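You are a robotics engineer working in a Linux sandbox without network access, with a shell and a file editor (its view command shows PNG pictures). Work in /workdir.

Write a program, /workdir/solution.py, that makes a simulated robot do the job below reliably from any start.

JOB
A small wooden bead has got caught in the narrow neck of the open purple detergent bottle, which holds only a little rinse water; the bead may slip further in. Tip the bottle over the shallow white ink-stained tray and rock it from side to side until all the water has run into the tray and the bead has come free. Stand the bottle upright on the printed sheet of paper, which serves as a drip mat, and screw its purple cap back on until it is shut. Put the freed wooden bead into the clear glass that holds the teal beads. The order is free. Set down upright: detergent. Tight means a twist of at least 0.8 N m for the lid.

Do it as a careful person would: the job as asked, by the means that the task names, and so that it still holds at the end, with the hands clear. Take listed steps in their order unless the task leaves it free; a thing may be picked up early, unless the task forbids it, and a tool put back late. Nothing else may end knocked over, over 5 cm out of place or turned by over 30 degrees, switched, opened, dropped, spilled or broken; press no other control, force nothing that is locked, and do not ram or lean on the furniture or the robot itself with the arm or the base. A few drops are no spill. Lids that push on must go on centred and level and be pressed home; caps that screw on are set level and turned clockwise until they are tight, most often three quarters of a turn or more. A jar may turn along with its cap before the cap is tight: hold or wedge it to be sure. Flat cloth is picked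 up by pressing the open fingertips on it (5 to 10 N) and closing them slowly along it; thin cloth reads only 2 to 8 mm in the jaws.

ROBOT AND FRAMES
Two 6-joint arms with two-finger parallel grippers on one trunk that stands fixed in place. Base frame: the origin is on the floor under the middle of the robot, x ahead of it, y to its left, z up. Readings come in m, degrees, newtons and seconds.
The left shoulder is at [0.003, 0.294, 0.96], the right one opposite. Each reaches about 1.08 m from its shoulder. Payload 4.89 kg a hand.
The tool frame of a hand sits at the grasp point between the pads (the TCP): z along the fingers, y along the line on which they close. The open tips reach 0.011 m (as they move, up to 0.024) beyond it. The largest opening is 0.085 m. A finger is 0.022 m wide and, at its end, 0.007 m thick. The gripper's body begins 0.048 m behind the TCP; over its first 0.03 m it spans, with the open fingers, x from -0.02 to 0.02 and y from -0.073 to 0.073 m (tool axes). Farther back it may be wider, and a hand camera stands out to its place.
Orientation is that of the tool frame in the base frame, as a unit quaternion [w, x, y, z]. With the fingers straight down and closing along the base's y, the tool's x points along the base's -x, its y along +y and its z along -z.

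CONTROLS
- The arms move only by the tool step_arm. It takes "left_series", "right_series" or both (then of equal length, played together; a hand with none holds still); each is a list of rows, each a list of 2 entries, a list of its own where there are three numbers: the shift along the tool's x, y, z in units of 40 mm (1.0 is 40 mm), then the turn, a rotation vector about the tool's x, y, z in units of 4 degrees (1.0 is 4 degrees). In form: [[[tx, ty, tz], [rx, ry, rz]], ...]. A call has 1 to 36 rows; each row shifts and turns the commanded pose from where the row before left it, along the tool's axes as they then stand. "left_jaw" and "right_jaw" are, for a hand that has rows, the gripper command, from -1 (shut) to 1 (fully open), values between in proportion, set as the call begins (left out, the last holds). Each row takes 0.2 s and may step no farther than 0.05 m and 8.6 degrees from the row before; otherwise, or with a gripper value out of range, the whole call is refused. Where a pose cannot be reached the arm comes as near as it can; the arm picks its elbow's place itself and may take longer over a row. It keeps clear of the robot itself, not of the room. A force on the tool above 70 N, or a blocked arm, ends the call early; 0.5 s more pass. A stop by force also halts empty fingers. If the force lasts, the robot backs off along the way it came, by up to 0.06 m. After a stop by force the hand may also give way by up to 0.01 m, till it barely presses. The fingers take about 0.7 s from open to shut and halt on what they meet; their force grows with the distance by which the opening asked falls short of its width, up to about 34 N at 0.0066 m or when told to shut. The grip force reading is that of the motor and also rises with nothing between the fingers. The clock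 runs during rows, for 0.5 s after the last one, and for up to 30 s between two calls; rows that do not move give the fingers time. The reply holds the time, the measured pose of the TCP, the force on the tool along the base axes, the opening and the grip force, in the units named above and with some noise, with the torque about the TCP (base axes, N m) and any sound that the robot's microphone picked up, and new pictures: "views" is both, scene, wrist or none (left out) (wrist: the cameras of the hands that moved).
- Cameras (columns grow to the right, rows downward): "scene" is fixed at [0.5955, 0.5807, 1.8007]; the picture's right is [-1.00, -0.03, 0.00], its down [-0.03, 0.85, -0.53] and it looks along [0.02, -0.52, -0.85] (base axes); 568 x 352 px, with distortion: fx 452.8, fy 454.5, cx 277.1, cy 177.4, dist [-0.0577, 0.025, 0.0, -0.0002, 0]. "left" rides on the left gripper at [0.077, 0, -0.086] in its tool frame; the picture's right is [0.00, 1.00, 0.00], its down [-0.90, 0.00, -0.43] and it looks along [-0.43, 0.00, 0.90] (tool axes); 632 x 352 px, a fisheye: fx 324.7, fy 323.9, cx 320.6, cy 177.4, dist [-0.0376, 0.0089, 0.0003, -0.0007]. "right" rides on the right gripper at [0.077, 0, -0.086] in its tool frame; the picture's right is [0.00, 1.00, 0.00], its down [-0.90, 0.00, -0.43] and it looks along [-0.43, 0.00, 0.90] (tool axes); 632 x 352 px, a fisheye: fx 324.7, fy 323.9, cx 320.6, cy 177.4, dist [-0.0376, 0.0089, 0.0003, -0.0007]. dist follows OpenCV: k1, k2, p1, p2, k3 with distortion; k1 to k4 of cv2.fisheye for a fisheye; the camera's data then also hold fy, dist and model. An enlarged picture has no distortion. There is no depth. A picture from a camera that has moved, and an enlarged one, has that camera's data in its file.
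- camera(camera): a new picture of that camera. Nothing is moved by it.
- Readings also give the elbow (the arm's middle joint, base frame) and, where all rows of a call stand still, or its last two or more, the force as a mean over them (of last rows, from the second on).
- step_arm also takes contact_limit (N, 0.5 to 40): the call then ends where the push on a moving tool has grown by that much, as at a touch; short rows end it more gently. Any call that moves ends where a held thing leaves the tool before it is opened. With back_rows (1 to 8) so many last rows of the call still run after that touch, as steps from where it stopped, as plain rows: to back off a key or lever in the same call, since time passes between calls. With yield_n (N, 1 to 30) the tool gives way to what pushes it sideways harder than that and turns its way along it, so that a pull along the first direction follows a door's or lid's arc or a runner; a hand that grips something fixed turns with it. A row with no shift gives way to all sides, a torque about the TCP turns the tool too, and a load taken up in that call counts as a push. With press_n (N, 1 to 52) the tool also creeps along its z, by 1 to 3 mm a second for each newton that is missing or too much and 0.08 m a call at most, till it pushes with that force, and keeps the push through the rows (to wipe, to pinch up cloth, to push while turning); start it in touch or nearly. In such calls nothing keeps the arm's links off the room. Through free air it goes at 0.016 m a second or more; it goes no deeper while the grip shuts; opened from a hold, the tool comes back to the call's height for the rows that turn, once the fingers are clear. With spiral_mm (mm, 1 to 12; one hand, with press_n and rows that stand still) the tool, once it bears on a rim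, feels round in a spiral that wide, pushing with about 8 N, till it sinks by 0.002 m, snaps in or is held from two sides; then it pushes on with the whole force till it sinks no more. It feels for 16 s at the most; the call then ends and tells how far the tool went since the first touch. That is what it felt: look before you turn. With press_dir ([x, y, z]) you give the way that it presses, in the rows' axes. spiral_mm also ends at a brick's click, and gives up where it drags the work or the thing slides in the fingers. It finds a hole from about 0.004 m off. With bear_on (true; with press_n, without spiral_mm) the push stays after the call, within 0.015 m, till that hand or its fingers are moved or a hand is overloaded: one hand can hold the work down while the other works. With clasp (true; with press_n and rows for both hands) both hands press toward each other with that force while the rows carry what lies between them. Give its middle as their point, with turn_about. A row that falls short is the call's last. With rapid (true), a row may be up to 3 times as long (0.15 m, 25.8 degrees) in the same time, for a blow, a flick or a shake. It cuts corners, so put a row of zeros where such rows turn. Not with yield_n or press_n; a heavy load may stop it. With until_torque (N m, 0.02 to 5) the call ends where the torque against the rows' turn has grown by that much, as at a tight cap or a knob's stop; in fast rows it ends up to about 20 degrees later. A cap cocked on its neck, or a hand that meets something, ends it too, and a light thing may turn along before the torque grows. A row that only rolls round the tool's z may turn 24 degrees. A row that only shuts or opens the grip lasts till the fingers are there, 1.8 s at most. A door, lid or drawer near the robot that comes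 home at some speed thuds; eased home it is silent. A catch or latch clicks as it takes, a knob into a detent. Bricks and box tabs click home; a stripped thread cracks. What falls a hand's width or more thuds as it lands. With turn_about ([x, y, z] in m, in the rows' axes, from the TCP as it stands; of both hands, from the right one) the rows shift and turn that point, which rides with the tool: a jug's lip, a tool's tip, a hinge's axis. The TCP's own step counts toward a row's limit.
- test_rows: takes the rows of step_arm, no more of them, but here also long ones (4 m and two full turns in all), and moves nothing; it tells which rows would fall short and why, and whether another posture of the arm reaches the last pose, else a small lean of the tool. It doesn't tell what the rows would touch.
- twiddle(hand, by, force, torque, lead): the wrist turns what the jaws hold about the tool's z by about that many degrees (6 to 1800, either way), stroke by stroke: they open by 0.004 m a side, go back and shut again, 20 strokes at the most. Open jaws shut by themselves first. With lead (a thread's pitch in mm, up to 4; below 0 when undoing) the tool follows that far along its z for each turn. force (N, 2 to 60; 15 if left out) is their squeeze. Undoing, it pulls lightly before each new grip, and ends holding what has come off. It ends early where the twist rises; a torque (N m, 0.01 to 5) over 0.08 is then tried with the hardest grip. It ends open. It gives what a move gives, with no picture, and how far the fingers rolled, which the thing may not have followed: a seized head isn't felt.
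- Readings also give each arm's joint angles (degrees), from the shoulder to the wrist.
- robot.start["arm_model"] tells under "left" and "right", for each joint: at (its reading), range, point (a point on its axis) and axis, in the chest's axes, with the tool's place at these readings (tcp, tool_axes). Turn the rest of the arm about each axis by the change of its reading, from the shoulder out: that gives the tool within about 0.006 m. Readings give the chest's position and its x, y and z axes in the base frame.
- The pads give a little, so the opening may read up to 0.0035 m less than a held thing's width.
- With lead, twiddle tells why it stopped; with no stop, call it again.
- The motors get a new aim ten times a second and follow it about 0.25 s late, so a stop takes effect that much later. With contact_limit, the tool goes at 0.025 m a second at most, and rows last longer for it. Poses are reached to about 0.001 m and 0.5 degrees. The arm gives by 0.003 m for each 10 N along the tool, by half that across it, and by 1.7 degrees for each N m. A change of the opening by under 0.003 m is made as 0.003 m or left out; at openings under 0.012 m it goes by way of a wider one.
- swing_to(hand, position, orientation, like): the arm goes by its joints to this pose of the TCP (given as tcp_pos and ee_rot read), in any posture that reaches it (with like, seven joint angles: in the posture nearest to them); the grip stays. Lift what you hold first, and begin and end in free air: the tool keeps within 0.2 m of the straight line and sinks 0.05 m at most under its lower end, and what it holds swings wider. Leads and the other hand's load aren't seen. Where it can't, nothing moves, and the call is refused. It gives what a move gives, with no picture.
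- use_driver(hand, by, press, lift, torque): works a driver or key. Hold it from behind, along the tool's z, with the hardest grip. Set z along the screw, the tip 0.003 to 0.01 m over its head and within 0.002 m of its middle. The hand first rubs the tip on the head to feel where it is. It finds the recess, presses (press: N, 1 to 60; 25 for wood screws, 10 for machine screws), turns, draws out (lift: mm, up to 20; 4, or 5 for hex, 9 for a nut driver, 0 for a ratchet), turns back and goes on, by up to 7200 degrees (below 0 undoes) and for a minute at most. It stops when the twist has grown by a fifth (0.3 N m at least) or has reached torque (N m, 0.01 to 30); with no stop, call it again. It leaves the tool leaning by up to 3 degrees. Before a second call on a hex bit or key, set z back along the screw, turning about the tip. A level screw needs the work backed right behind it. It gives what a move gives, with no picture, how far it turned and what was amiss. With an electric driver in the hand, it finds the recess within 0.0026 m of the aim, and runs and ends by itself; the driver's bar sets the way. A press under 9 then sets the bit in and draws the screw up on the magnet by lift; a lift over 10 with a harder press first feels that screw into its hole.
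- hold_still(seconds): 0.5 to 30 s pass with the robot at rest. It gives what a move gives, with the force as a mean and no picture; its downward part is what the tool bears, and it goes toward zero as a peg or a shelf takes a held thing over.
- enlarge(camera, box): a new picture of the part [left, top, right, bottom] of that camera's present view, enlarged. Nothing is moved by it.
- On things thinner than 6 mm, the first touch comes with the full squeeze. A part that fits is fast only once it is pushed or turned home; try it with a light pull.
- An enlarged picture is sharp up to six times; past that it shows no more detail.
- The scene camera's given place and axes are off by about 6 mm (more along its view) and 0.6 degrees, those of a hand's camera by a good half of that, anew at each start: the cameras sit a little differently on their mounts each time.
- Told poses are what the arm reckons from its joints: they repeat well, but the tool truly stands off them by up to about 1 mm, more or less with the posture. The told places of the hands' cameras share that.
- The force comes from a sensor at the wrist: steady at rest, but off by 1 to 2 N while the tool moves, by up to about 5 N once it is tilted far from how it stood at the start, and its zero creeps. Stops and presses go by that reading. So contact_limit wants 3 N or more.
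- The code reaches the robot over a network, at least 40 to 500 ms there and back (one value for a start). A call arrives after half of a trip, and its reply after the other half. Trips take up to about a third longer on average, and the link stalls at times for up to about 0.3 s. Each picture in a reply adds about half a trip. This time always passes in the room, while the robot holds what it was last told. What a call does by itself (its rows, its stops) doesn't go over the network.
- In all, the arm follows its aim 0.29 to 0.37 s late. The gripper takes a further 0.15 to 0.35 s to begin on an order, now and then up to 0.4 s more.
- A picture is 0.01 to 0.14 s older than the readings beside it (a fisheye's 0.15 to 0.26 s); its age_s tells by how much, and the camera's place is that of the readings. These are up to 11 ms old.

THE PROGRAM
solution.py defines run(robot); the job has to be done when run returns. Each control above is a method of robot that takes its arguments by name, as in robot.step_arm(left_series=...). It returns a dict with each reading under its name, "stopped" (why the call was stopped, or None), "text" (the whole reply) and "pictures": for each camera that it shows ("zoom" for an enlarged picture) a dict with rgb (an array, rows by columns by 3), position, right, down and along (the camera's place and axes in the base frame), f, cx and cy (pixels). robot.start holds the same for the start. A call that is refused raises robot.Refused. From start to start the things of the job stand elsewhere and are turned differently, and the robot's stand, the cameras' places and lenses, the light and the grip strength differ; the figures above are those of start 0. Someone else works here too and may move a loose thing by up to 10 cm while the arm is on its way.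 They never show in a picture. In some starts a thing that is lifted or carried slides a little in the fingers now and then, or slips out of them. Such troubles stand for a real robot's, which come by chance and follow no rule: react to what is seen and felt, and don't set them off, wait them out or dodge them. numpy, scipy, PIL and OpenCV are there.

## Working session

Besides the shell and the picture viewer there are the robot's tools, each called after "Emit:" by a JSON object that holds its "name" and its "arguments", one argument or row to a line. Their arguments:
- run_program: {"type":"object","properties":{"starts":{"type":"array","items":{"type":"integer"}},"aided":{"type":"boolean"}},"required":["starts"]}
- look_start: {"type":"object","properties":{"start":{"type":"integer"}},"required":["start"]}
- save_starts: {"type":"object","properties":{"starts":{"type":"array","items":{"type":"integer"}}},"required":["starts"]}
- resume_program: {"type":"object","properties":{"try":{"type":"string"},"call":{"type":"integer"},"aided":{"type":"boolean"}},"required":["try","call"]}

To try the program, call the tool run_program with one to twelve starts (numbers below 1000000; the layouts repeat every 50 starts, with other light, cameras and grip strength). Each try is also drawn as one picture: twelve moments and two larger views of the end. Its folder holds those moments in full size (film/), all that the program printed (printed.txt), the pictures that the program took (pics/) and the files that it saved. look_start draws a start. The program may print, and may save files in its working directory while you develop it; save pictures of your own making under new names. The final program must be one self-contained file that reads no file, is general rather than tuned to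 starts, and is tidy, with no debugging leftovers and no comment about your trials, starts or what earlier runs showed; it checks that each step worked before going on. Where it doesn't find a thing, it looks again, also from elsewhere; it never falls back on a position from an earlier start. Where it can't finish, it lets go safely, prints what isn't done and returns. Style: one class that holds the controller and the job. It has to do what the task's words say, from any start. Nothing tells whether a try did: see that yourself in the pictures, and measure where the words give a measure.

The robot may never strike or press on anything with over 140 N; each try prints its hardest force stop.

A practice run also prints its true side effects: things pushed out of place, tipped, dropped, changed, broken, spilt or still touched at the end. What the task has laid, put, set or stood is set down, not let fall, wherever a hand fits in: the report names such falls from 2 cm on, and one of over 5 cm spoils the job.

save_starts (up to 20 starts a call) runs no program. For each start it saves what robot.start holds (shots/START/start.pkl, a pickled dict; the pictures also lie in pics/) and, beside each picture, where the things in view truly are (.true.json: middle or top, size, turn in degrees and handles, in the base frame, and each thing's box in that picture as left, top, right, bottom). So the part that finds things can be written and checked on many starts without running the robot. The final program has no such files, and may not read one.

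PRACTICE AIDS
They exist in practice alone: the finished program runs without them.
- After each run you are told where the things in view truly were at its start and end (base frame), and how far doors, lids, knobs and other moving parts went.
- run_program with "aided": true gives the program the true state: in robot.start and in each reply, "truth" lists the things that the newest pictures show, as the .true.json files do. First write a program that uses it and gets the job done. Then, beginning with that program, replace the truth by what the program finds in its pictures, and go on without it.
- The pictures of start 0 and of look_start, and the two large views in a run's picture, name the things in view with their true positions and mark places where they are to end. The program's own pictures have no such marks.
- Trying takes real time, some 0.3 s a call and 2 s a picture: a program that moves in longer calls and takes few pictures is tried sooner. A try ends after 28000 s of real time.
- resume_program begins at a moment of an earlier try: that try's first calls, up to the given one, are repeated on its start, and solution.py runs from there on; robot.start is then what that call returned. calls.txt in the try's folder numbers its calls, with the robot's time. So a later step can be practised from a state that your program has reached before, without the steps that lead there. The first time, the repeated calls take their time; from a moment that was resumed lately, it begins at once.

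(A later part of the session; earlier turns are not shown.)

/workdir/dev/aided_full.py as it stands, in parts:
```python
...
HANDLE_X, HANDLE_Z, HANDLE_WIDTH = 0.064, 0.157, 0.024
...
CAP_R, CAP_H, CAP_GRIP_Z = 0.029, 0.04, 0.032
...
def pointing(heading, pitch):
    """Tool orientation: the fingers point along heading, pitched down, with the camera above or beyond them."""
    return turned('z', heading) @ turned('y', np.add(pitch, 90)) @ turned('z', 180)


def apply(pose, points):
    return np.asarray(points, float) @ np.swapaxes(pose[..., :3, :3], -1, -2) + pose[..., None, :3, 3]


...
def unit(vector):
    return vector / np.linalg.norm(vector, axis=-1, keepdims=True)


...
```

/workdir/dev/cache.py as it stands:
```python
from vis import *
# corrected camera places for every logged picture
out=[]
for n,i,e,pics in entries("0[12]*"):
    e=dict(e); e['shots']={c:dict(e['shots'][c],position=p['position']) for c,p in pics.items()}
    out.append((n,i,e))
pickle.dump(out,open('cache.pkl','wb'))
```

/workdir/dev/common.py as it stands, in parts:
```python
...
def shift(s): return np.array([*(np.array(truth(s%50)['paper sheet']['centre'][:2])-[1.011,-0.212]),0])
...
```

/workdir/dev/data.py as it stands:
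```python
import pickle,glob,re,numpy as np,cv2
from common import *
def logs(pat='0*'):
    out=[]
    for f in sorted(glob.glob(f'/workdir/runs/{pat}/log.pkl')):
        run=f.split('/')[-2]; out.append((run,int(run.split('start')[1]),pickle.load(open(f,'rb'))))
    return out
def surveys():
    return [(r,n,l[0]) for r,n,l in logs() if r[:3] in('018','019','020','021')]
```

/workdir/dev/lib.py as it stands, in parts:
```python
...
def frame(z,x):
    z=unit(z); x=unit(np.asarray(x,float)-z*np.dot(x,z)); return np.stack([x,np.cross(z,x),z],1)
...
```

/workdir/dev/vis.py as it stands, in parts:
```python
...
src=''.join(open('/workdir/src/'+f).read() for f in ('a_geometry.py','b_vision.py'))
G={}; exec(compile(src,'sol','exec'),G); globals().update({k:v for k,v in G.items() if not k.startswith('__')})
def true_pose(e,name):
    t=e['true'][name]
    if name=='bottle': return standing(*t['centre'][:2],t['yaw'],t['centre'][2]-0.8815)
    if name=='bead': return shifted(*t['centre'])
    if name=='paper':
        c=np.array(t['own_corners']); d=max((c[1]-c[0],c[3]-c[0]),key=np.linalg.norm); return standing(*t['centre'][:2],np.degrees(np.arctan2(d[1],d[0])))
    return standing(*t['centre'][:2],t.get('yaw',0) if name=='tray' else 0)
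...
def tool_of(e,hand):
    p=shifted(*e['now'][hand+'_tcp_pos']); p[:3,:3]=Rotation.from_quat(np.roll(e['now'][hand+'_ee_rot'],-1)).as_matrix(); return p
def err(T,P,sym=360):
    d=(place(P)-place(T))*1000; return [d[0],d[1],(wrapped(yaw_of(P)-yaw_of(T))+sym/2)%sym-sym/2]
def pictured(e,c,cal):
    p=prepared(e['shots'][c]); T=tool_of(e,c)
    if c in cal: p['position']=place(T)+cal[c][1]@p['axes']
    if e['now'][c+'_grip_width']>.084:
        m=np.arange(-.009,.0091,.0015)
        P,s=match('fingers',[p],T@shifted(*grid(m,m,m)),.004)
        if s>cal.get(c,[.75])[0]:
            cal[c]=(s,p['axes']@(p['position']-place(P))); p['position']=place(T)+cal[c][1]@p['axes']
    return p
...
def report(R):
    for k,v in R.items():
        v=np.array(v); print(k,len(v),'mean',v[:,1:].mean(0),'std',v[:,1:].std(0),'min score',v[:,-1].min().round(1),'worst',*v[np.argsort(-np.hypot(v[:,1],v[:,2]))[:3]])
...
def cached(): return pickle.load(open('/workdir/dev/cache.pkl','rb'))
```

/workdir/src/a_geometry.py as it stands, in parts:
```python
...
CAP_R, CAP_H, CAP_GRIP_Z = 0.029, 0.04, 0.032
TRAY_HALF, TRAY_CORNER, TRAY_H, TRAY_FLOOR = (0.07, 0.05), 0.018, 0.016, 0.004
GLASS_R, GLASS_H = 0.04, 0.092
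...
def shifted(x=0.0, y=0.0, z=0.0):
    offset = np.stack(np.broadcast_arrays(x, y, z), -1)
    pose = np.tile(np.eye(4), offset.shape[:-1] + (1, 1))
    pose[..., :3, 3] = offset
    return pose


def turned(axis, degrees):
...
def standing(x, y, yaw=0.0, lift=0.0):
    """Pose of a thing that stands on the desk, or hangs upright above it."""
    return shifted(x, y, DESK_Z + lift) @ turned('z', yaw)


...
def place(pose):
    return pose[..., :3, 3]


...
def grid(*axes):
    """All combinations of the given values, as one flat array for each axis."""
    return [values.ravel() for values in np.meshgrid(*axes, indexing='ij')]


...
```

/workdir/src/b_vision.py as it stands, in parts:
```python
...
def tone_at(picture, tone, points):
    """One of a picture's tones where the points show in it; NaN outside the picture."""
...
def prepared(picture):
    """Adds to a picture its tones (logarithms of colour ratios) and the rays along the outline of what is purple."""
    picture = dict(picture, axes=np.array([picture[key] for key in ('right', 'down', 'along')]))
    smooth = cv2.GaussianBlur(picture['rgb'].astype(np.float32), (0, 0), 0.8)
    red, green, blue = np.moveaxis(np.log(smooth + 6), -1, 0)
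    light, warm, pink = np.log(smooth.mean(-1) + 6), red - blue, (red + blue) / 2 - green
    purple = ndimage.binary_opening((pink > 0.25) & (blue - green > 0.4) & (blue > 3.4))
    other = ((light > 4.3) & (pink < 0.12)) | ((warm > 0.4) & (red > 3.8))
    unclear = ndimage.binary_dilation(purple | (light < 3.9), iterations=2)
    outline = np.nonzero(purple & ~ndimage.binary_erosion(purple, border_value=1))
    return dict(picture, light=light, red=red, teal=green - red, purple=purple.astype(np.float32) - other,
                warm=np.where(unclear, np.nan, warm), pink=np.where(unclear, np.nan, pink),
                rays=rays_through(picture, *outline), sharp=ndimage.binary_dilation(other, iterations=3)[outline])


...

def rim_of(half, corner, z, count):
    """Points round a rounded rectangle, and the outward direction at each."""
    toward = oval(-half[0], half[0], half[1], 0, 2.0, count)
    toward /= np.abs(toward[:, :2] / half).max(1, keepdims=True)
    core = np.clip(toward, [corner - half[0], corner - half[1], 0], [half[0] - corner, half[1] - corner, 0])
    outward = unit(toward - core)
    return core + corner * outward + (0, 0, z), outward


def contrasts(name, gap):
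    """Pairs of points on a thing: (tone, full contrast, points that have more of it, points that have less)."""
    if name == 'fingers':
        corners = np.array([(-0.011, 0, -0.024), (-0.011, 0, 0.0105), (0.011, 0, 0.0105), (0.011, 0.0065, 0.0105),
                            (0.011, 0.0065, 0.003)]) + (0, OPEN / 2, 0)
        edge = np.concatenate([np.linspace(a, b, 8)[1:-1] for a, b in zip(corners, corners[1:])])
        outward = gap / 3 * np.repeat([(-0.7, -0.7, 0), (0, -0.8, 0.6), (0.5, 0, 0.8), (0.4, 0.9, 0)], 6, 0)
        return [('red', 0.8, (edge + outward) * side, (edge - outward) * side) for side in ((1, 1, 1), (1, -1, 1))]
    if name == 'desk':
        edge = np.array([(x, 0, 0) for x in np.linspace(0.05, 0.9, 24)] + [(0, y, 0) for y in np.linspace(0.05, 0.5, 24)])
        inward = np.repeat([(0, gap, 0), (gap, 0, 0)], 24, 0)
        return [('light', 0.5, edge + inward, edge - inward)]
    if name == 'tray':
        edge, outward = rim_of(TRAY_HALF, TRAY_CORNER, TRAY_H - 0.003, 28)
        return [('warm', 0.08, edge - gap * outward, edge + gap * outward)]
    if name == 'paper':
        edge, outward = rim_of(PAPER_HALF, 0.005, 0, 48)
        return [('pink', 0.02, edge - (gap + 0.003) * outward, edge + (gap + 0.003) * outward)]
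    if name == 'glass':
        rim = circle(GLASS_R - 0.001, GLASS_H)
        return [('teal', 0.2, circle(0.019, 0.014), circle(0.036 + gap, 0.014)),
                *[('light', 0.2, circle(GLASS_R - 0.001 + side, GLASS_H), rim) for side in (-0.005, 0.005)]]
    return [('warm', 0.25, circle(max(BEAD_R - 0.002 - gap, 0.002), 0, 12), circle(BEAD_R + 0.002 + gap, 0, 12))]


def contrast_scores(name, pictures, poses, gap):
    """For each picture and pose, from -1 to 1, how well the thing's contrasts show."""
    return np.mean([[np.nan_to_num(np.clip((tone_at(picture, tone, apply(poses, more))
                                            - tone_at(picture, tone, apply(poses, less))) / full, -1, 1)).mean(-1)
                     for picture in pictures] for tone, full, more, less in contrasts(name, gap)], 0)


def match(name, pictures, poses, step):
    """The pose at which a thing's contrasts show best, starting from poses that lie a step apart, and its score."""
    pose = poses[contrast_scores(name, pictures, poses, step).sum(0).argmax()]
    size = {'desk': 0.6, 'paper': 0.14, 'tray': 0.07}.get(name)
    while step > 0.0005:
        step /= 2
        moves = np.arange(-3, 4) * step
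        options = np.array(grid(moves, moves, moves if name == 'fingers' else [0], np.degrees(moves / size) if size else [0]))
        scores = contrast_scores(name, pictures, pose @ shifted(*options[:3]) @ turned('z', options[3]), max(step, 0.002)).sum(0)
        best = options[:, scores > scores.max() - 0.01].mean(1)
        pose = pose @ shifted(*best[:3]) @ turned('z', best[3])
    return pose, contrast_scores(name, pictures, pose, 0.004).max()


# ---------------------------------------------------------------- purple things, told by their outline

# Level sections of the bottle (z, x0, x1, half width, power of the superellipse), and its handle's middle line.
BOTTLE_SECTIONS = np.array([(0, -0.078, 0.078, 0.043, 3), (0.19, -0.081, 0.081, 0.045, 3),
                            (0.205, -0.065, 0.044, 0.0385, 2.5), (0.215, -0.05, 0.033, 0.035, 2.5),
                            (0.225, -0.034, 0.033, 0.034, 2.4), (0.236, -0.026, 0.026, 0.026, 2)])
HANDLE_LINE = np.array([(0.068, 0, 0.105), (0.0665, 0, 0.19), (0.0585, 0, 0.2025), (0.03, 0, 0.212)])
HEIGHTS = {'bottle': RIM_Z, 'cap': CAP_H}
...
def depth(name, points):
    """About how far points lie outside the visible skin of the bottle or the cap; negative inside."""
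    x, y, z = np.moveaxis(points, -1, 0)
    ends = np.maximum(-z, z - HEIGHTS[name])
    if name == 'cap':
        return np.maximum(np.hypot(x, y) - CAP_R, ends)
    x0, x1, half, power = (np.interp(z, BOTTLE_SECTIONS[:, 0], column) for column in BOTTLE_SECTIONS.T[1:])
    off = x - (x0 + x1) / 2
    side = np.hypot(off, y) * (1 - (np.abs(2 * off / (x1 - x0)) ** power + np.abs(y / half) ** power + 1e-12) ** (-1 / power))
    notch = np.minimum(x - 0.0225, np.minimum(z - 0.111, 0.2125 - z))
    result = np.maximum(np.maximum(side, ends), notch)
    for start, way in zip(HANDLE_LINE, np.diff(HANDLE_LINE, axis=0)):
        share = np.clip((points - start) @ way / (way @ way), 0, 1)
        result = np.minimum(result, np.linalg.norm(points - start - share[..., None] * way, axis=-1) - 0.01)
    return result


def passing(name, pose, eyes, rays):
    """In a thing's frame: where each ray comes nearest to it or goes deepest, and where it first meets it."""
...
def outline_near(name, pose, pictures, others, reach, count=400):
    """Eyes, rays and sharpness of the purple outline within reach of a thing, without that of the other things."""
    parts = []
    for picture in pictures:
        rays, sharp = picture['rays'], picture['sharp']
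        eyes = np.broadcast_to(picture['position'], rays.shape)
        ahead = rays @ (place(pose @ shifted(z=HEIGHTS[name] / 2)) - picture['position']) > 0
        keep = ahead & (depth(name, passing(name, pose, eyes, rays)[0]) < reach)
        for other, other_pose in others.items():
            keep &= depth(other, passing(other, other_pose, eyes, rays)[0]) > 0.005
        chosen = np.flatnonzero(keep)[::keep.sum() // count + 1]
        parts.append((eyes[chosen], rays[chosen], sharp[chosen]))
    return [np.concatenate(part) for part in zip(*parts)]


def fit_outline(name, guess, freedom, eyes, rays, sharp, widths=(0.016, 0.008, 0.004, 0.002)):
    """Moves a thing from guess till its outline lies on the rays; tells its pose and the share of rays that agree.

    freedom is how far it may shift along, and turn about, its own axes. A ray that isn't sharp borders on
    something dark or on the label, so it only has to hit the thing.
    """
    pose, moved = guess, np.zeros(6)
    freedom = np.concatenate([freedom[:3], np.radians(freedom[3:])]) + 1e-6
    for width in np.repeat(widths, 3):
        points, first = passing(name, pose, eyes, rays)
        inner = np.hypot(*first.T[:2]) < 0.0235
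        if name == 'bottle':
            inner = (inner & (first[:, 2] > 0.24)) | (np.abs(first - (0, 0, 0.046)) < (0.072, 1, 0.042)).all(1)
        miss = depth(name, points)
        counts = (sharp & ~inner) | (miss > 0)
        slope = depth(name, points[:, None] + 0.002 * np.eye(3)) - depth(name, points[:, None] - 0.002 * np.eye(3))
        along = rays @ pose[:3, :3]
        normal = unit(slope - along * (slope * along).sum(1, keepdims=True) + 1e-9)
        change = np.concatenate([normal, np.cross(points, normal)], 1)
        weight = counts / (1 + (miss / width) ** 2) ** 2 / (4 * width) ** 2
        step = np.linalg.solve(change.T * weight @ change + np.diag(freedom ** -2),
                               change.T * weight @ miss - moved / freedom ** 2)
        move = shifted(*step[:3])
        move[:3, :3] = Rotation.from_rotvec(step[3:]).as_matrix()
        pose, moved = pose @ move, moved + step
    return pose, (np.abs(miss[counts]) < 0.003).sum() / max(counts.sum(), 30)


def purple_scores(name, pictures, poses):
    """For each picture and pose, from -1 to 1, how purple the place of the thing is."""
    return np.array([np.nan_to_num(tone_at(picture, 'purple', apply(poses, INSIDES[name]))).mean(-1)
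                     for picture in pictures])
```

View /workdir/view/a.png

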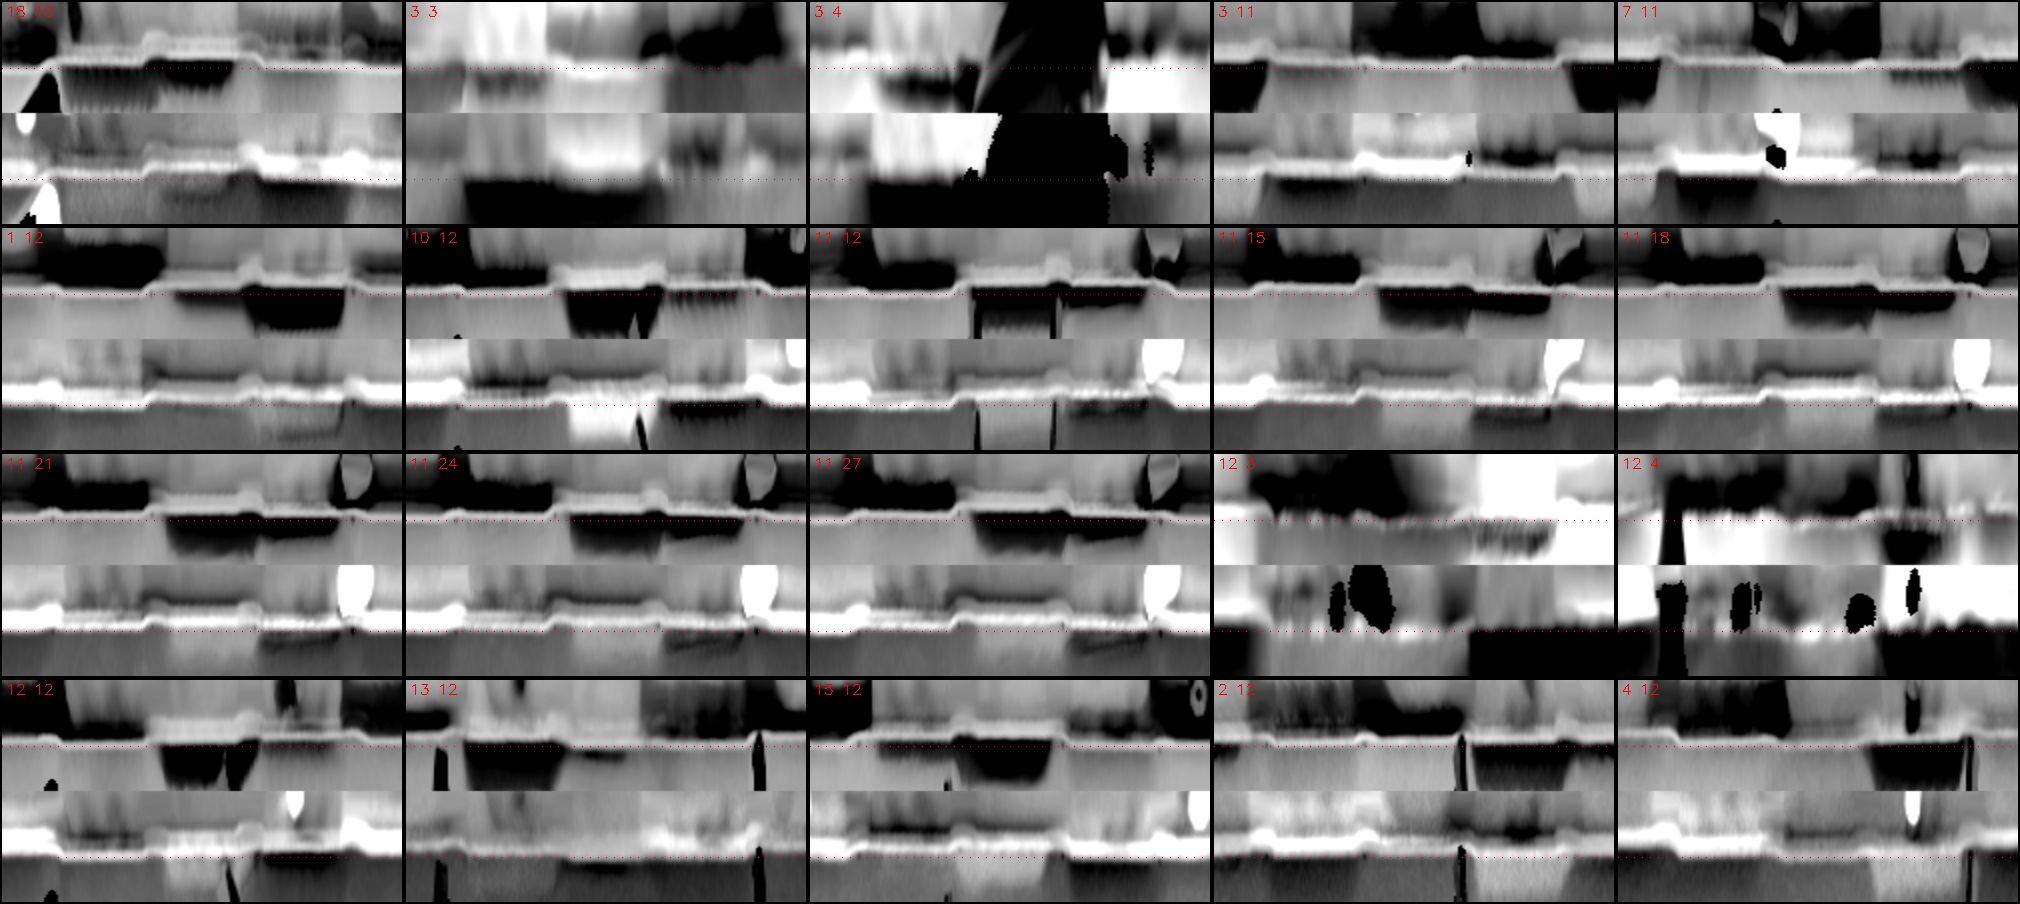

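```bash
cd /workdir && python3 - <<'E'
s=open('src/b_vision.py').read()
a=s.index("def match("); b=s.index("# ---------------------------------------------------------------- purple things")
s=s[:a]+'''def match(name, pictures, poses, step):
    """The pose at which a thing's contrasts show best, and its score; the search starts from poses a step apart."""
    thirds = np.array([-1, 0, 1]) / 3
    x, y, z, yaw = grid(thirds, thirds, thirds if name == 'fingers' else [0],
                        np.degrees(thirds / LEVERS[name]) if name in LEVERS else [0])
    while True:
        scores = contrast_scores(name, pictures, poses, max(step, 0.0015)).sum(0)
        poses = poses[np.argsort(-scores)[:int(step * 20000)]]
        if step < 0.001:
            return poses[0], contrast_scores(name, pictures, poses[0], 0.003).max()
        poses = (poses[:, None] @ shifted(x * step, y * step, z * step) @ turned('z', yaw * step)).reshape(-1, 4, 4)
        step /= 3


'''+s[b:]
s=s.replace("""def rim_of(""","""LEVERS = {'desk': 0.6, 'paper': 0.12, 'tray': 0.06}      # a turn of 1 radian moves their edges about so far


def rim_of(""")
s=s.replace("""        edge, outward = rim_of(TRAY_HALF, TRAY_CORNER, TRAY_H - 0.003, 28)
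        return [('warm', 0.08, edge - gap * outward, edge + gap * outward)]
""","""        edge, outward = rim_of(TRAY_HALF, TRAY_CORNER, TRAY_H, 28)
        pairs = [('warm', 0.08, edge - (0.001 + gap) * outward, edge + gap * outward)]
        rim = edge - 0.002 * outward
        return pairs + [('light', 0.08, rim, rim + side * outward) for side in (-0.0045, 0.0045) if gap < 0.005]
""")
s=s.replace("outline = np.nonzero(purple & ~ndimage.binary_erosion(purple, border_value=1))","outline = np.nonzero(ndimage.binary_dilation(purple) & ~ndimage.binary_erosion(purple, border_value=1))")
s=s.replace("[::keep.sum() // count + 1]","[::keep.sum() // count | 1]")
open('src/b_vision.py','w').write(s)
E
sed -i 's/(0.07, 0.05), 0.018, 0.016/(0.07, 0.05), 0.02, 0.016/' src/a_geometry.py
cd dev && sed -i 's/m=np.arange(-.009,.0091,.0015)/m=np.arange(-.009,.0091,.003)/; s/grid(m,m,m)),.004)/grid(m,m,m)),.003)/' vis.py && cat > ev4.py <<'E'
from vis import *
import time
R={}; t0=time.time()
for n,i,e in cached():
  for name in ([e['name']] if i else ['tray','glass','paper']):
    if name in('tray','glass','paper','bead') and e['shots']:
        T=true_pose(e,name)
        step={'tray':.009,'glass':.006,'paper':.018,'bead':.005}[name]
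        x,y,yaw=grid(np.arange(-.103,.1,step),np.arange(-.104,.1,step),np.arange(4,180,9) if name in('tray','paper') else [0])
        p=[prepared(p) for p in e['shots'].values()][:1 if i else 2]
        P,s=match(name,p,T@shifted(x,y)@turned('z',yaw),step)
        key=name+'_'+(e['cameras'][0] if i else 'survey')+('_held' if e['held']['right'] else '')+('_in' if name=='bead' and place(T)[2]>.76 else '')
        R.setdefault(key,[]).append([n+i/100,*err(T,P,180),s*10])
np.set_printoptions(precision=2)
print(time.time()-t0); report(dict(sorted(R.items())))
E
python3 ev4.py; cat > ev5.py <<'E'
from vis import *
C=[(n,i,e) for n,i,e in cached() if e['name']=='cap' and i]
for r,h in ((.029,.04),(.029,.036),(.029,.044),(.029,.048),(.027,.04),(.031,.04),(.028,.044),(.028,.048)):
    G['CAP_R']=r; HEIGHTS['cap']=h; R={}
    for n,i,e in C:
        T=standing(*(shift(n)[:2]+(0.686,-0.021)))
        O=outline_near('cap',T,[prepared(e['shots']['left'])],{'bottle':true_pose(e,'bottle')},.02)
        if len(O[0])>20:
            P,s=fit_outline('cap',T,np.array([.05,.05,0,0,0,0]),*O,widths=(.008,.002)); d=np.abs(depth('cap',passing('cap',P,O[0],O[1])[0])); R.setdefault((r,h),[]).append([n+i/100,*err(T,P)[:2],np.median(d)*1000,s*10])
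    report(R)
E
python3 ev5.py
```

```text
68.3210301399231
bead_left 19 mean [-0.28 -0.40  0.00  9.59] std [1.41 1.09 0.00 0.38] min score 8.9 worst [ 9.14 -3.56 -1.22  0.00  9.92] [ 4.14 -3.56  0.44  0.00 10.00] [15.14 -1.89 -2.33  0.00  9.09]
bead_left_in 12 mean [-1.47 -1.50  0.00  8.99] std [2.80 2.30 0.00 1.23] min score 5.8 worst [ 9.17 -5.22 -4.56  0.00 10.00] [15.17  3.67 -5.11  0.00  7.00] [ 1.17 -4.67  0.44  0.00 10.00]
glass_left 12 mean [-0.94  0.33  0.00  7.57] std [1.03 1.07 0.00 0.59] min score 6.4 worst [15.16 -3.00  0.00  0.00  6.94] [ 9.16 -2.33 -0.67  0.00  6.76] [13.16  1.00  2.00  0.00  7.88]
glass_right 12 mean [2.33 3.11 0.00 5.37] std [ 5.14 10.75  0.00  1.90] min score 2.7 worst [ 2.15  9.00 26.00  0.00  3.71] [ 4.15 -6.33 18.67  0.00  3.09] [12.15 -0.33 15.33  0.00  4.27]
glass_survey 40 mean [0.38 1.13 0.00 8.58] std [1.73 2.17 0.00 0.92] min score 6.0 worst [26.00  0.33  6.67  0.00  8.99] [38.00  0.33  5.33  0.00  8.88] [17.00  3.67  2.67  0.00  7.18]
paper_left_held 14 mean [-0.77 -1.78  0.17  7.43] std [3.10 9.56 0.54 0.67] min score 5.2 worst [  6.10  -5.71 -35.35   0.18   5.18] [ 9.10 -7.25 -1.32 -0.14  7.74] [10.10  4.05  3.54  0.50  7.66]
paper_survey 40 mean [ 1.45  2.28 -0.09  7.84] std [3.30 3.62 0.66 0.75] min score 6.1 worst [19.00  9.96 12.45  0.18  8.25] [26.00 -3.15  9.60  0.18  7.96] [20.00 -6.83  6.75 -0.14  7.30]
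tray_left 19 mean [-1.83  0.56 -0.20  8.76] std [0.82 1.17 0.70 0.44] min score 7.9 worst [ 9.12 -3.62 -2.37  0.18  8.51] [11.12 -3.40  0.60  0.18  9.07] [18.10 -3.17 -0.66  0.18  8.32]
tray_left_held 32 mean [-1.31 -0.25 -2.89  6.50] std [ 4.26  5.51 15.73  1.41] min score 2.7 worst [ 12.03  -2.55  23.93 -89.82   4.47] [ 8.03 14.34 -7.74 -2.14  2.73] [ 4.03 -0.10 -7.89 -1.18  8.30]
tray_survey 40 mean [-2.38  3.33  0.15  6.37] std [2.29 2.09 0.96 0.64] min score 4.6 worst [ 9.00 -6.70  6.09  0.18  6.39] [20.00 -7.29  4.79 -1.18  5.96] [16.00 -6.69  5.20  1.14  6.73]
(0.029, 0.04) 32 mean [-0.4  0.1  1.8  8.6] std [2.7 2.7 0.2 0.6] min score 7.1 worst [ 9.1 -2.3  5.5  1.9  8.1] [ 4.1  2.0 -5.4  2.1  7.7] [15.1 -4.5 -2.5  1.7  8.6]
(0.029, 0.036) 32 mean [-0.2 -0.3  1.3  9.6] std [1.2 1.7 0.2 0.5] min score 7.9 worst [ 4.1  0.7 -4.1  1.7  9.5] [ 9.1 -1.5  3.9  1.5  8.8] [ 4.1 -0.3 -3.6  1.4  9.6]
(0.029, 0.044) 32 mean [-0.5  0.8  2.3  7.4] std [4.2 3.6 0.3 0.7] min score 6.1 worst [ 9.1 -3.3  6.8  2.3  7.2] [15.1 -6.2 -3.9  2.1  7.1] [13.1  3.3  6.5  2.3  7.8]
(0.029, 0.048) 32 mean [-0.9  0.7  2.7  7.5] std [1.9 2.9 0.5 0.8] min score 5.5 worst [ 8.1 -1.0  7.3  2.5  6.8] [11.1  0.1  6.7  2.2  7.0] [3.0 2.6 6.0 2.4 7.1]
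(0.027, 0.04) 32 mean [-0.3 -0.6  0.4  9.9] std [1.4 1.6 0.1 0.2] min score 8.8 worst [ 4.1  0.5 -4.4  0.5 10.0] [ 4.1  0.3 -4.0  0.5 10.0] [ 9.1 -1.4  2.9  0.5 10.0]
(0.031, 0.04) 32 mean [-0.3  1.6  3.5  5.8] std [4.4 3.5 0.4 0.5] min score 5.0 worst [ 9.1 -3.3  7.6  3.5  5.9] [ 7.1 -7.5 -1.9  3.7  5.6] [15.1 -6.8 -3.7  3.5  5.8]
(0.028, 0.044) 32 mean [-0.4  0.2  1.4  9.2] std [3.4 3.1 0.3 0.5] min score 7.9 worst [ 9.1 -2.7  5.7  1.4  9.0] [15.1 -5.7 -2.7  1.4  9.0] [ 7.1 -6.2 -1.0  1.5  9.0]
(0.028, 0.048) 32 mean [-1.1  0.2  2.1  8.7] std [2.1 3.0 0.6 0.6] min score 7.4 worst [13.1  4.1  7.5  2.0  8.3] [18.1 -5.8 -5.7  1.9  8.6] [21.1 -5.1 -5.2  2.3  9.3]
```

```bash
cd /workdir && python3 - <<'E'
s=open('src/b_vision.py').read()
s=s.replace("""np.nan_to_num(np.clip((tone_at(picture, tone, apply(poses, more))
                                            - tone_at(picture, tone, apply(poses, less))) / full, -1, 1)).mean(-1)""","""np.nan_to_num(np.tanh((tone_at(picture, tone, apply(poses, more))
                                            - tone_at(picture, tone, apply(poses, less))) / full)).mean(-1)""")
s=s.replace("np.hypot(x, y) - CAP_R, ends","np.hypot(x, y) - CAP_R + 0.002, ends")
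open('src/b_vision.py','w').write(s)
E
cd dev && cat > ev6.py <<'E'
from vis import *
C=[(n,i,e,[prepared(p) for p in e['shots'].values()][:1]) for n,i,e in cached() if e['name']=='tray' or i==0]
def variant(wf,lf,rim,si,so,z,wi,wo):
    def contrasts(name,gap):
        edge, outward = rim_of(TRAY_HALF, TRAY_CORNER, z, 28)
        pairs = [('warm', wf, edge - (wi + gap) * outward, edge + (wo+gap) * outward)]
        r = edge - rim * outward
        return pairs + [('light', lf, r, r + side * outward) for side in (-si, so) if gap < 0.005]
    G['contrasts']=contrasts; R={}
    for n,i,e,p in C:
        T=true_pose(e,'tray'); x,y,yaw=grid(np.arange(-.022,.03,.009),np.arange(-.023,.03,.009),(-14,-5,4,13))
        P,s=match('tray',p,T@shifted(x,y)@turned('z',yaw),.009)
        R.setdefault(('survey' if i==0 else 'held' if e['held']['right'] else 'close'),[]).append([n+i/100,*err(T,P,180),s*10])
    print((wf,lf,rim,si,so,z,wi,wo),*[f"{k} {np.mean(v,0)[1:3]} {np.std(v,0)[1:3]} {np.sort(np.array(v)[:,4])[:2]}" for k,v in R.items()],flush=True)
variant(.06,.06,.002,.0045,.0045,.016,.001,0)
variant(.06,.12,.002,.0045,.0045,.016,.001,0)
variant(.06,.06,.0015,.003,.003,.016,.001,0)
variant(.06,.06,.0015,.003,.003,.016,.002,0)
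variant(.06,.06,.001,.003,.003,.016,.001,0)
variant(.06,.06,.002,.003,.003,.014,.001,0)
variant(.06,.03,.0015,.0025,.0025,.015,.001,0)
variant(.06,.06,.0025,.003,.003,.016,.002,0)
E
python3 ev6.py
```

```text
(0.06, 0.06, 0.002, 0.0045, 0.0045, 0.016, 0.001, 0) survey [-2.3  3.4] [2.4 1.9] [5.4 5.5] held [-1.7 -0.8] [3.4 3.2] [2.8 3.5] close [-1.8  0.5] [0.9 1.1] [8.1 8.1]
(0.06, 0.12, 0.002, 0.0045, 0.0045, 0.016, 0.001, 0) survey [-1.9  2.9] [2.3 1.8] [5.0 5.1] held [-1.6 -0.7] [3.0 3.1] [2.6 3.5] close [-1.6  0.5] [0.9 1.2] [7.6 7.6]
(0.06, 0.06, 0.0015, 0.003, 0.003, 0.016, 0.001, 0) survey [-1.8  3.0] [2.2 1.8] [4.7 5.1] held [-1.5 -0.7] [3.0 2.7] [2.7 3.1] close [-1.8  0.6] [0.9 1.1] [6.8 6.9]
(0.06, 0.06, 0.0015, 0.003, 0.003, 0.016, 0.002, 0) survey [-1.8  3.0] [2.2 1.8] [4.6 5.1] held [-1.5 -0.8] [3.0 2.8] [2.4 2.9] close [-1.6  0.5] [0.8 1.0] [6.3 6.4]
(0.06, 0.06, 0.001, 0.003, 0.003, 0.016, 0.001, 0) survey [-1.2  2.6] [2.2 1.9] [4.5 4.9] held [-1.2 -0.8] [2.7 2.6] [2.6 3.1] close [-0.9  0.1] [0.9 1.2] [5.3 5.6]
(0.06, 0.06, 0.002, 0.003, 0.003, 0.014, 0.001, 0) survey [-1.6  3.5] [2.3 1.9] [4.9 5.0] held [-1.4 -1.7] [3.0 2.6] [2.6 3.3] close [-1.7  0.4] [1.0 1.1] [7.7 7.8]
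(0.06, 0.03, 0.0015, 0.0025, 0.0025, 0.015, 0.001, 0) survey [-1.5  3.3] [2.3 2.0] [4.6 5.1] held [-1.6 -1.1] [3.1 2.6] [2.5 3.2] close [-1.8  0.7] [0.9 1.2] [7.1 7.1]
(0.06, 0.06, 0.0025, 0.003, 0.003, 0.016, 0.002, 0) survey [-2.5  3.0] [2.4 1.9] [4.9 4.9] held [-1.6 -0.7] [3.3 3.3] [2.4 3.1] close [-1.8  0.4] [0.9 1.0] [7.4 7.7]
```

```bash
cd /workdir && python3 - <<'E'
s=open('src/b_vision.py').read()
s=s.replace("('warm', 0.08, edge - (0.001","('warm', 0.06, edge - (0.001").replace("('light', 0.08, rim, rim + side * outward) for side in (-0.0045, 0.0045)","('light', 0.1, rim, rim + side * outward) for side in (-0.004, 0.004)")
open('src/b_vision.py','w').write(s)
E
for r in 019_start1 019_start12 019_start13 018_start21; do echo == $r; grep -E "MOVED|TEXT|seat|tight|FAIL" runs/$r/printed.txt | cut -c1-190; done; sed -n 56,80p runs/018_start21/calls.txt | cut -c1-150
```

```text
== 019_start1
  MOVED 33 86 bottle right [-0.009  0.001  0.065] [-0.008 -0.004  0.066] tilt 112
  MOVED 41 120 bottle right [-0.008 -0.004  0.066] [-0.004 -0.009  0.064] tilt 83
  MOVED 42 126 bottle right [-0.004 -0.009  0.064] [-0.009 -0.009  0.064] tilt 1
  MOVED 45 131 bottle right [-0.009 -0.009  0.064] [-0.013 -0.009  0.063] tilt 3
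  MOVED 47 136 bottle right [-0.013 -0.009  0.063] [-0.017 -0.009  0.056] tilt 0
cap seat 0.24969954739428657 [0.5, -0.1, 1.1] [-2.1, -0.6, -2.1]
tight -100.2 1.07
  MOVED 83 232 cap left [0.001 0.    0.013] [-0.002  0.002  0.013] tilt 0
  MOVED 89 240 bottle right [-0.01   0.007  0.063] [-0.021  0.008  0.06 ] tilt 0
  MOVED 109 290 bead left [0.006 0.    0.017] [0.01  0.001 0.012] tilt 89
  MOVED 114 299 bead left [0.01  0.001 0.012] [ 0.006 -0.002  0.048] tilt 96
== 019_start12
  MOVED 30 83 bottle right [-0.009 -0.     0.065] [-0.014 -0.     0.063] tilt 3
  MOVED 44 138 bottle right [-0.014 -0.     0.063] [-0.016  0.003  0.063] tilt 5
  MOVED 49 150 bottle right [-0.016  0.003  0.063] [-0.021  0.005  0.055] tilt 0
cap seat 0.24940046324898069 [0.6, 0.0, -0.1] [2.1, -1.3, -4.3]
tight -103.4 1.03
  TEXT 85 ["left hand out of reach, approached as far as the arm can: row 1 (row 1: the arm can't take that pose from this"]
  MOVED 93 253 bottle right [-0.011  0.009  0.06 ] [-0.015  0.006  0.061] tilt 3
  MOVED 95 258 bottle right [-0.015  0.006  0.061] [-0.017  0.008  0.056] tilt 0
  MOVED 116 299 bead left [-0.005  0.     0.018] [-0.005 -0.002  0.047] tilt 90
== 019_start13
  MOVED 30 91 bottle right [-0.011 -0.001  0.066] [-0.009  0.001  0.064] tilt 71
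  MOVED 39 119 bottle right [-0.009  0.001  0.064] [-0.011  0.004  0.065] tilt 164
  MOVED 42 134 bottle right [-0.011  0.004  0.065] [-0.008  0.002  0.064] tilt 83
  MOVED 43 140 bottle right [-0.008  0.002  0.064] [-0.011 -0.001  0.064] tilt 0
cap seat 0.24930045108299892 [0.0, -0.5, 0.5] [-3.3, -2.8, -1.2]
tight -97.4 1.07
  MOVED 114 314 bead left [0.005 0.    0.018] [ 0.005 -0.004  0.048] tilt 70
== 018_start21
  TEXT 15 ['stopped in row 13 (left hand): the force on the tool changed by as much as was asked; the commanded pose now l']
  MOVED 31 96 bottle right [-0.01  -0.     0.065] [-0.012 -0.003  0.064] tilt 70
  MOVED 34 106 bottle right [-0.012 -0.003  0.064] [-0.01  -0.007  0.064] tilt 112
  MOVED 44 153 bottle right [-0.01  -0.007  0.064] [-0.014 -0.009  0.063] tilt 3
  MOVED 47 163 bottle right [-0.014 -0.009  0.063] [-0.019 -0.009  0.061] tilt 7
  TEXT 48 ['stopped in row 6 (right hand): the force on the tool changed by as much as was asked; the commanded pose now l']
  MOVED 49 168 bottle right [-0.019 -0.009  0.061] [-0.027 -0.016  0.051] tilt 0
  TEXT 65 ['heard: thud', 'stopped in row 12 (left hand): the held thing left the tool; the commanded pose is now the measured one']
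  MOVED 65 210 cap left [ 0.    -0.     0.011] [-0.087  0.042  0.206] tilt 177
56 190.8 s camera
57 193.3 s step_arm
58 193.9 s camera
59 194.4 s camera
60 197.2 s step_arm
61 200.2 s step_arm
62 202.9 s step_arm
63 205.9 s step_arm
64 206.3 s camera
65 209.9 s step_arm
```

```bash
cd /workdir && python3 - <<'E'
s=open('src/b_vision.py').read()
a=s.index("def fit_outline("); b=s.index("def purple_scores")
s=s[:a]+'''def fit_outline(name, pose, pivot, freedom, outline, widths=(0.016, 0.008, 0.004, 0.002)):
    """Moves a thing from pose till it fits an outline; tells its new pose and the share of the rays that agree.

    freedom is how far it may shift along and turn about the axes of pivot, a pose in its own frame. A ray that
    borders on something dark, on the label or on the mouth only has to hit the thing; the others graze it.
    """
    eyes, rays, sharp = outline
    freedom, moved = np.concatenate([freedom[:3], np.radians(freedom[3:])]) + 1e-6, np.zeros(6)
    for width in np.repeat(widths, 3):
        points, first = passing(name, pose, eyes, rays)
        mouth = (np.hypot(*first.T[:2]) < 0.0235) & (first[:, 2] > 0.24)
        label = (np.abs(first - (0, 0, 0.046)) < (0.072, 1, 0.042)).all(1) & (name == 'bottle')
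        miss = depth(name, points)
        counts = (sharp & ~mouth & ~label) | (miss > 0)
        slope = depth(name, points[:, None] + 0.002 * np.eye(3)) - depth(name, points[:, None] - 0.002 * np.eye(3))
        along = rays @ pose[:3, :3]
        normal = unit(slope - along * (slope * along).sum(1, keepdims=True) + 1e-9) @ pivot[:3, :3]
        change = np.concatenate([normal, np.cross(apply(np.linalg.inv(pivot), points), normal)], 1)
        weighted = change.T * counts / (1 + (miss / width) ** 2) ** 2 / (4 * width) ** 2
        step = np.linalg.solve(weighted @ change + np.diag(freedom ** -2), weighted @ miss - moved / freedom ** 2)
        move = shifted(*step[:3])
        move[:3, :3] = Rotation.from_rotvec(step[3:]).as_matrix()
        pose, moved = pose @ pivot @ move @ np.linalg.inv(pivot), moved + step
    return pose, (np.abs(miss[counts]) < 0.003).sum() / max(counts.sum(), 30)


'''+s[b:]
open('src/b_vision.py','w').write(s)
E
cd dev && python3 cache.py && cat > ev7.py <<'E'
from vis import *
HG=shifted(HANDLE_X, 0, HANDLE_Z) @ pointing(180, 5)
R={}
for n,i,e in cached():
    if e['held']['right'] and e['name'] in('tray','bottle','paper'):
        T=tool_of(e,'right'); t=e['true']['bottle']; guess=T@np.linalg.inv(HG)
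        others={}
        if e['held']['left']: others['cap']=tool_of(e,'left')@np.linalg.inv(e['held']['left'][1])
        elif 'cap' in e['at']: others['cap']=e['at']['cap']
        else: others['cap']=guess@shifted(z=.247)
        row=[]
        def errs(P):
            c,h=apply(P,[(0,0,.1415),(.0665,0,.163)]); tilt=np.degrees(np.arccos(P[2,2]))
            return np.array([*((c-t['centre'])@T[:3,:3]*1000),tilt-t['tilt']])
        e0=errs(guess); R.setdefault('none',[]).append([n+i/100,*e0,0])
        for cs in (['left'],['right'],['left','right']):
            if all(c in e['shots'] for c in cs):
                O=outline_near('bottle',guess,[prepared(e['shots'][c]) for c in cs],others,.03)
                if len(O[0])<10: continue
                P,s=fit_outline('bottle',guess,HG,np.array([.008,.001,.008,8,8,4]),O)
                R.setdefault('+'.join(cs),[]).append([n+i/100,*errs(P),s*10]); row+=[errs(P),round(s,2)]
        if n in(1,21,13): print(n,i,e0,*row)
report(R)
E
python3 ev7.py
```

```text
21 3 [ 2.4  3.4  0.9 -0.0] [-2.8 -1.0 -3.0 -0.6] 0.71
21 4 [1.1 7.3 1.3 0.1] [ 2.3  1.7 -3.9 -0.2] 0.71
1 3 [-0.4  1.2 -0.0 -0.6] [4.8 1.5 0.7 0.1] 0.75 [ 5.0  2.9 -0.8 -0.8] 0.64 [ 5.3  2.1  0.2 -0.7] 0.67
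1 4 [-1.5  3.3 -0.1 -0.1] [ 4.0  3.2 -0.3  1.5] 0.61 [ 3.8  3.4 -0.6  0.1] 0.62 [ 4.7  4.0 -0.4  1.2] 0.62
1 5 [-0.8  8.6  1.2 -0.7] [-1.3  1.8  0.5  0.4] 0.6 [6.1 1.1 0.1 2.1] 0.76 [ 3.5  0.3 -0.2  1.0] 0.63
1 9 [-0.4  0.4 -0.5  0.0] [-1.4  0.8 -2.9  0.7] 0.87
1 10 [-0.3 -6.9  2.5  0.1] [4.9 1.9 0.2 1.9] 0.71 [4.9 1.9 0.2 1.9] 0.71
13 3 [-1.2 -1.2  0.7 -0.4] [-0.9 -0.1 -4.9 -1.2] 0.77 [ 2.2 -2.4  0.6 -0.9] 0.77 [ 1.1 -0.4 -5.0 -1.1] 0.67
13 4 [-0.7 -2.9  1.1 -0.2] [-1.2 -1.7 -2.8  0.9] 0.73 [ 3.4 -4.6  1.3 -0.3] 0.85 [-0.6 -2.9 -2.4  0.9] 0.74
13 5 [0.9 0.8 0.8 0.4] [ 0.7  0.8 -1.8  0.7] 0.79 [ 6.5 -1.0  1.5  1.2] 0.84 [ 1.7 -0.4 -1.5  0.9] 0.77
13 9 [-0.7  1.4  0.0  0.0] [ 0.8  1.8 -1.1  1.4] 0.77
13 10 [-0.8 -2.4  1.2  0.1] [4.2 0.3 0.5 1.5] 0.65 [4.2 0.3 0.5 1.5] 0.65
none 72 mean [ 0.2 -1.1  0.7  0.0  0.0] std [1.5 3.5 1.4 0.7 0.0] min score 0.0 worst [ 18.1  -0.2 -12.0   4.8  -0.5   0.0] [  7.1   0.1 -10.1   4.0   0.2   0.0] [ 9.1 -0.9 -9.3  3.2  0.5  0.0]
left 59 mean [ 1.2  0.5 -2.7  0.6  7.3] std [2.5 1.9 1.8 0.8 1.1] min score 4.9 worst [10.1  7.1  0.5 -0.9  0.3  7.5] [10.1 -0.4 -6.7 -0.3  0.3  9.1] [ 8.0  6.1 -1.4 -2.3  1.4  7.7]
right 47 mean [ 3.5  0.6 -0.3  0.4  7.5] std [1.2 1.7 1.8 0.9 0.8] min score 5.5 worst [13.1  6.5 -1.0  1.5  1.2  8.4] [1.1 6.1 1.1 0.1 2.1 7.6] [9.1 5.3 2.7 2.8 1.9 7.6]
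left+right 47 mean [ 2.7  0.7 -1.9  0.6  7.1] std [2.0 1.5 1.9 0.9 0.9] min score 5.4 worst [10.1  7.2  0.3 -0.8  0.1  7.6] [ 1.0  4.7  4.0 -0.4  1.2  6.2] [ 4.0  5.9 -0.8 -1.0 -1.4  5.7]
```

```bash
cd /workdir/dev && cat > fitmodel2.py <<'E'
from vis import *
np.set_printoptions(suppress=True,precision=4,linewidth=150,floatmode='maxprec')
rng=np.random.default_rng(0); HG=shifted(HANDLE_X, 0, HANDLE_Z) @ pointing(180, 5)
V=[]
for n,i,e in cached():
    if i==0 or n in (1,12,13,21) or e['name'] not in('bottle','tray') or e['held']['left'] or 'cap' not in e['at']: continue
    if e['held']['right']:
        T=tool_of(e,'right')@np.linalg.inv(HG); T[:3,3]+=e['true']['bottle']['centre']-place(T@shifted(z=.1415))
    elif e['name']=='bottle': T=true_pose(e,'bottle')
    else: continue
    for c,p in e['shots'].items():
        p=prepared(p); O=outline_near('bottle',T,[p],{'cap':e['at']['cap']},.012,500)
        if len(O[0])>100 and np.linalg.norm(p['position']-place(T))<.6: V.append([p,T,O,np.zeros(6)])
print(len(V))
S0=np.array([(0, -0.078, 0.078, 0.043, 3),(0.1,-.08,.08,.044,3), (0.19, -0.081, 0.081, 0.045, 3),(0.205, -0.065, 0.044, 0.0385, 2.5), (0.215, -0.05, 0.033, 0.035, 2.5),(0.225, -0.034, 0.033, 0.034, 2.4), (0.236, -0.026, 0.026, 0.026, 2)])*(1,1,1,1,.01)
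S0=S0[[0,2,3,4,5,6]]
H0=HANDLE_LINE[:,[0,2]].copy()
src2=src.replace('x - 0.0225, np.minimum(z - 0.111, 0.2125 - z)','x - NN[0], np.minimum(z - NN[1], NN[2] - z)').replace('axis=-1) - 0.01)','axis=-1) - NN[3])')
exec(compile(src2,'s','exec'),G); depth=G['depth']; passing=G['passing']
v0=np.concatenate([S0.ravel(),H0.ravel(),[.0225,.111,.2125,.01],np.zeros(3)]); sig=np.full(len(v0),.001); sig[0]=1e-6; sig[-3:]=.01; sig[S0.size-5:S0.size]=.0002
def use(v):
    G['BOTTLE_SECTIONS']=v[:S0.size].reshape(-1,5)*(1,1,1,1,100); G['HANDLE_LINE']=np.insert(v[S0.size:-7].reshape(-1,2),1,0,1); G['NN']=v[-7:-3]
def corr(p,v):
    C=np.eye(4); C[:3,:3]=Rotation.from_rotvec(v[3:]).as_matrix(); C[:3,3]=v[:3]; return shifted(*p['position'])@C@shifted(*-p['position'])
def rob(x,e): x=np.where(e,x,np.maximum(x,0))/.0012; return np.sign(x)*np.sqrt(np.log1p(x*x))
m=v0.copy()
for it in range(6):
    PP=[];EE=[];AA=[]; use(m)
    for d in V:
        p,T,(eyes,r,sharp),v=d; b=m[-3:]@p['axes']
        for _ in range(2):
            A=np.linalg.inv(T)@shifted(*b)@corr(p,v); P,F=passing('bottle',np.linalg.inv(A),eyes,r); W=apply(np.linalg.inv(A),P)
            e=sharp&~((np.hypot(*F.T[:2]) < 0.0235) & (F[:, 2] > 0.24))&~(np.abs(F - (0, 0, 0.046)) < (0.072, 1, 0.042)).all(1); keep=np.abs(depth('bottle',P))<.007
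            v=optimize.least_squares(lambda v:np.concatenate([rob(depth('bottle',apply(np.linalg.inv(T)@shifted(*b)@corr(p,v),W[keep])),e[keep])*.4,v/([.0008]*3+[.004]*3)]),v,x_scale=.003,max_nfev=6).x
        d[3]=v; PP.append(apply(np.linalg.inv(T)@corr(p,v),W[keep])); EE.append(e[keep]); AA.append(np.tile(p['axes']@T[:3,:3],(keep.sum(),1,1)))
    PP,EE,AA=map(np.concatenate,(PP,EE,AA))
    def res(v): use(v); return np.concatenate([rob(depth('bottle',PP+np.einsum('j,njk->nk',v[-3:],AA)),EE),(v-v0)/sig])
    m=optimize.least_squares(res,m,x_scale=.003,max_nfev=6).x; use(m); PP=PP+np.einsum('j,njk->nk',m[-3:],AA)
    print(it,len(PP),np.median(np.abs(depth('bottle',PP[EE]))),m[-3:],flush=True)
print(G['BOTTLE_SECTIONS'],G['HANDLE_LINE'],G['NN']); print(np.std([d[3] for d in V],0),np.mean([np.r_[d[0]['axes']@d[3][:3],d[0]['axes']@d[3][3:]] for d in V],0))
E
time python3 fitmodel2.py
```

```text
92
0 26069 0.0008333267597218016 [-0.0001  0.0001  0.0001]
1 25542 0.0007712144238119722 [-0.0002  0.0002  0.0003]
2 25336 0.0007601079792330975 [-0.0002  0.0002  0.0007]
3 25276 0.0007598183836901097 [-0.0003  0.0003  0.0008]
4 25290 0.0007577033042960341 [-0.0003  0.0004  0.0009]
5 25306 0.0007621027763487856 [-0.0004  0.0004  0.001 ]
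[[ 0.     -0.08    0.0818  0.0459  2.7533]
 [ 0.1907 -0.0792  0.0817  0.0447  3.0459]
 [ 0.2067 -0.0628  0.0506  0.0389  2.7103]
 [ 0.2118 -0.0533  0.0331  0.0361  2.7356]
 [ 0.226  -0.0336  0.0333  0.0346  2.5313]
 [ 0.2368 -0.0255  0.026   0.0268  2.005 ]] [[0.0676 0.     0.105 ]
 [0.0663 0.     0.1917]
 [0.0587 0.     0.2034]
 [0.0303 0.     0.2131]] [0.0224 0.1116 0.2101 0.0108]
[0.0006 0.0006 0.0006 0.0039 0.0034 0.0028] [-0.0002  0.      0.0001 -0.0005 -0.0012 -0.0002]
real	0m49.165s
user	0m54.665s
sys	0m1.483s
```

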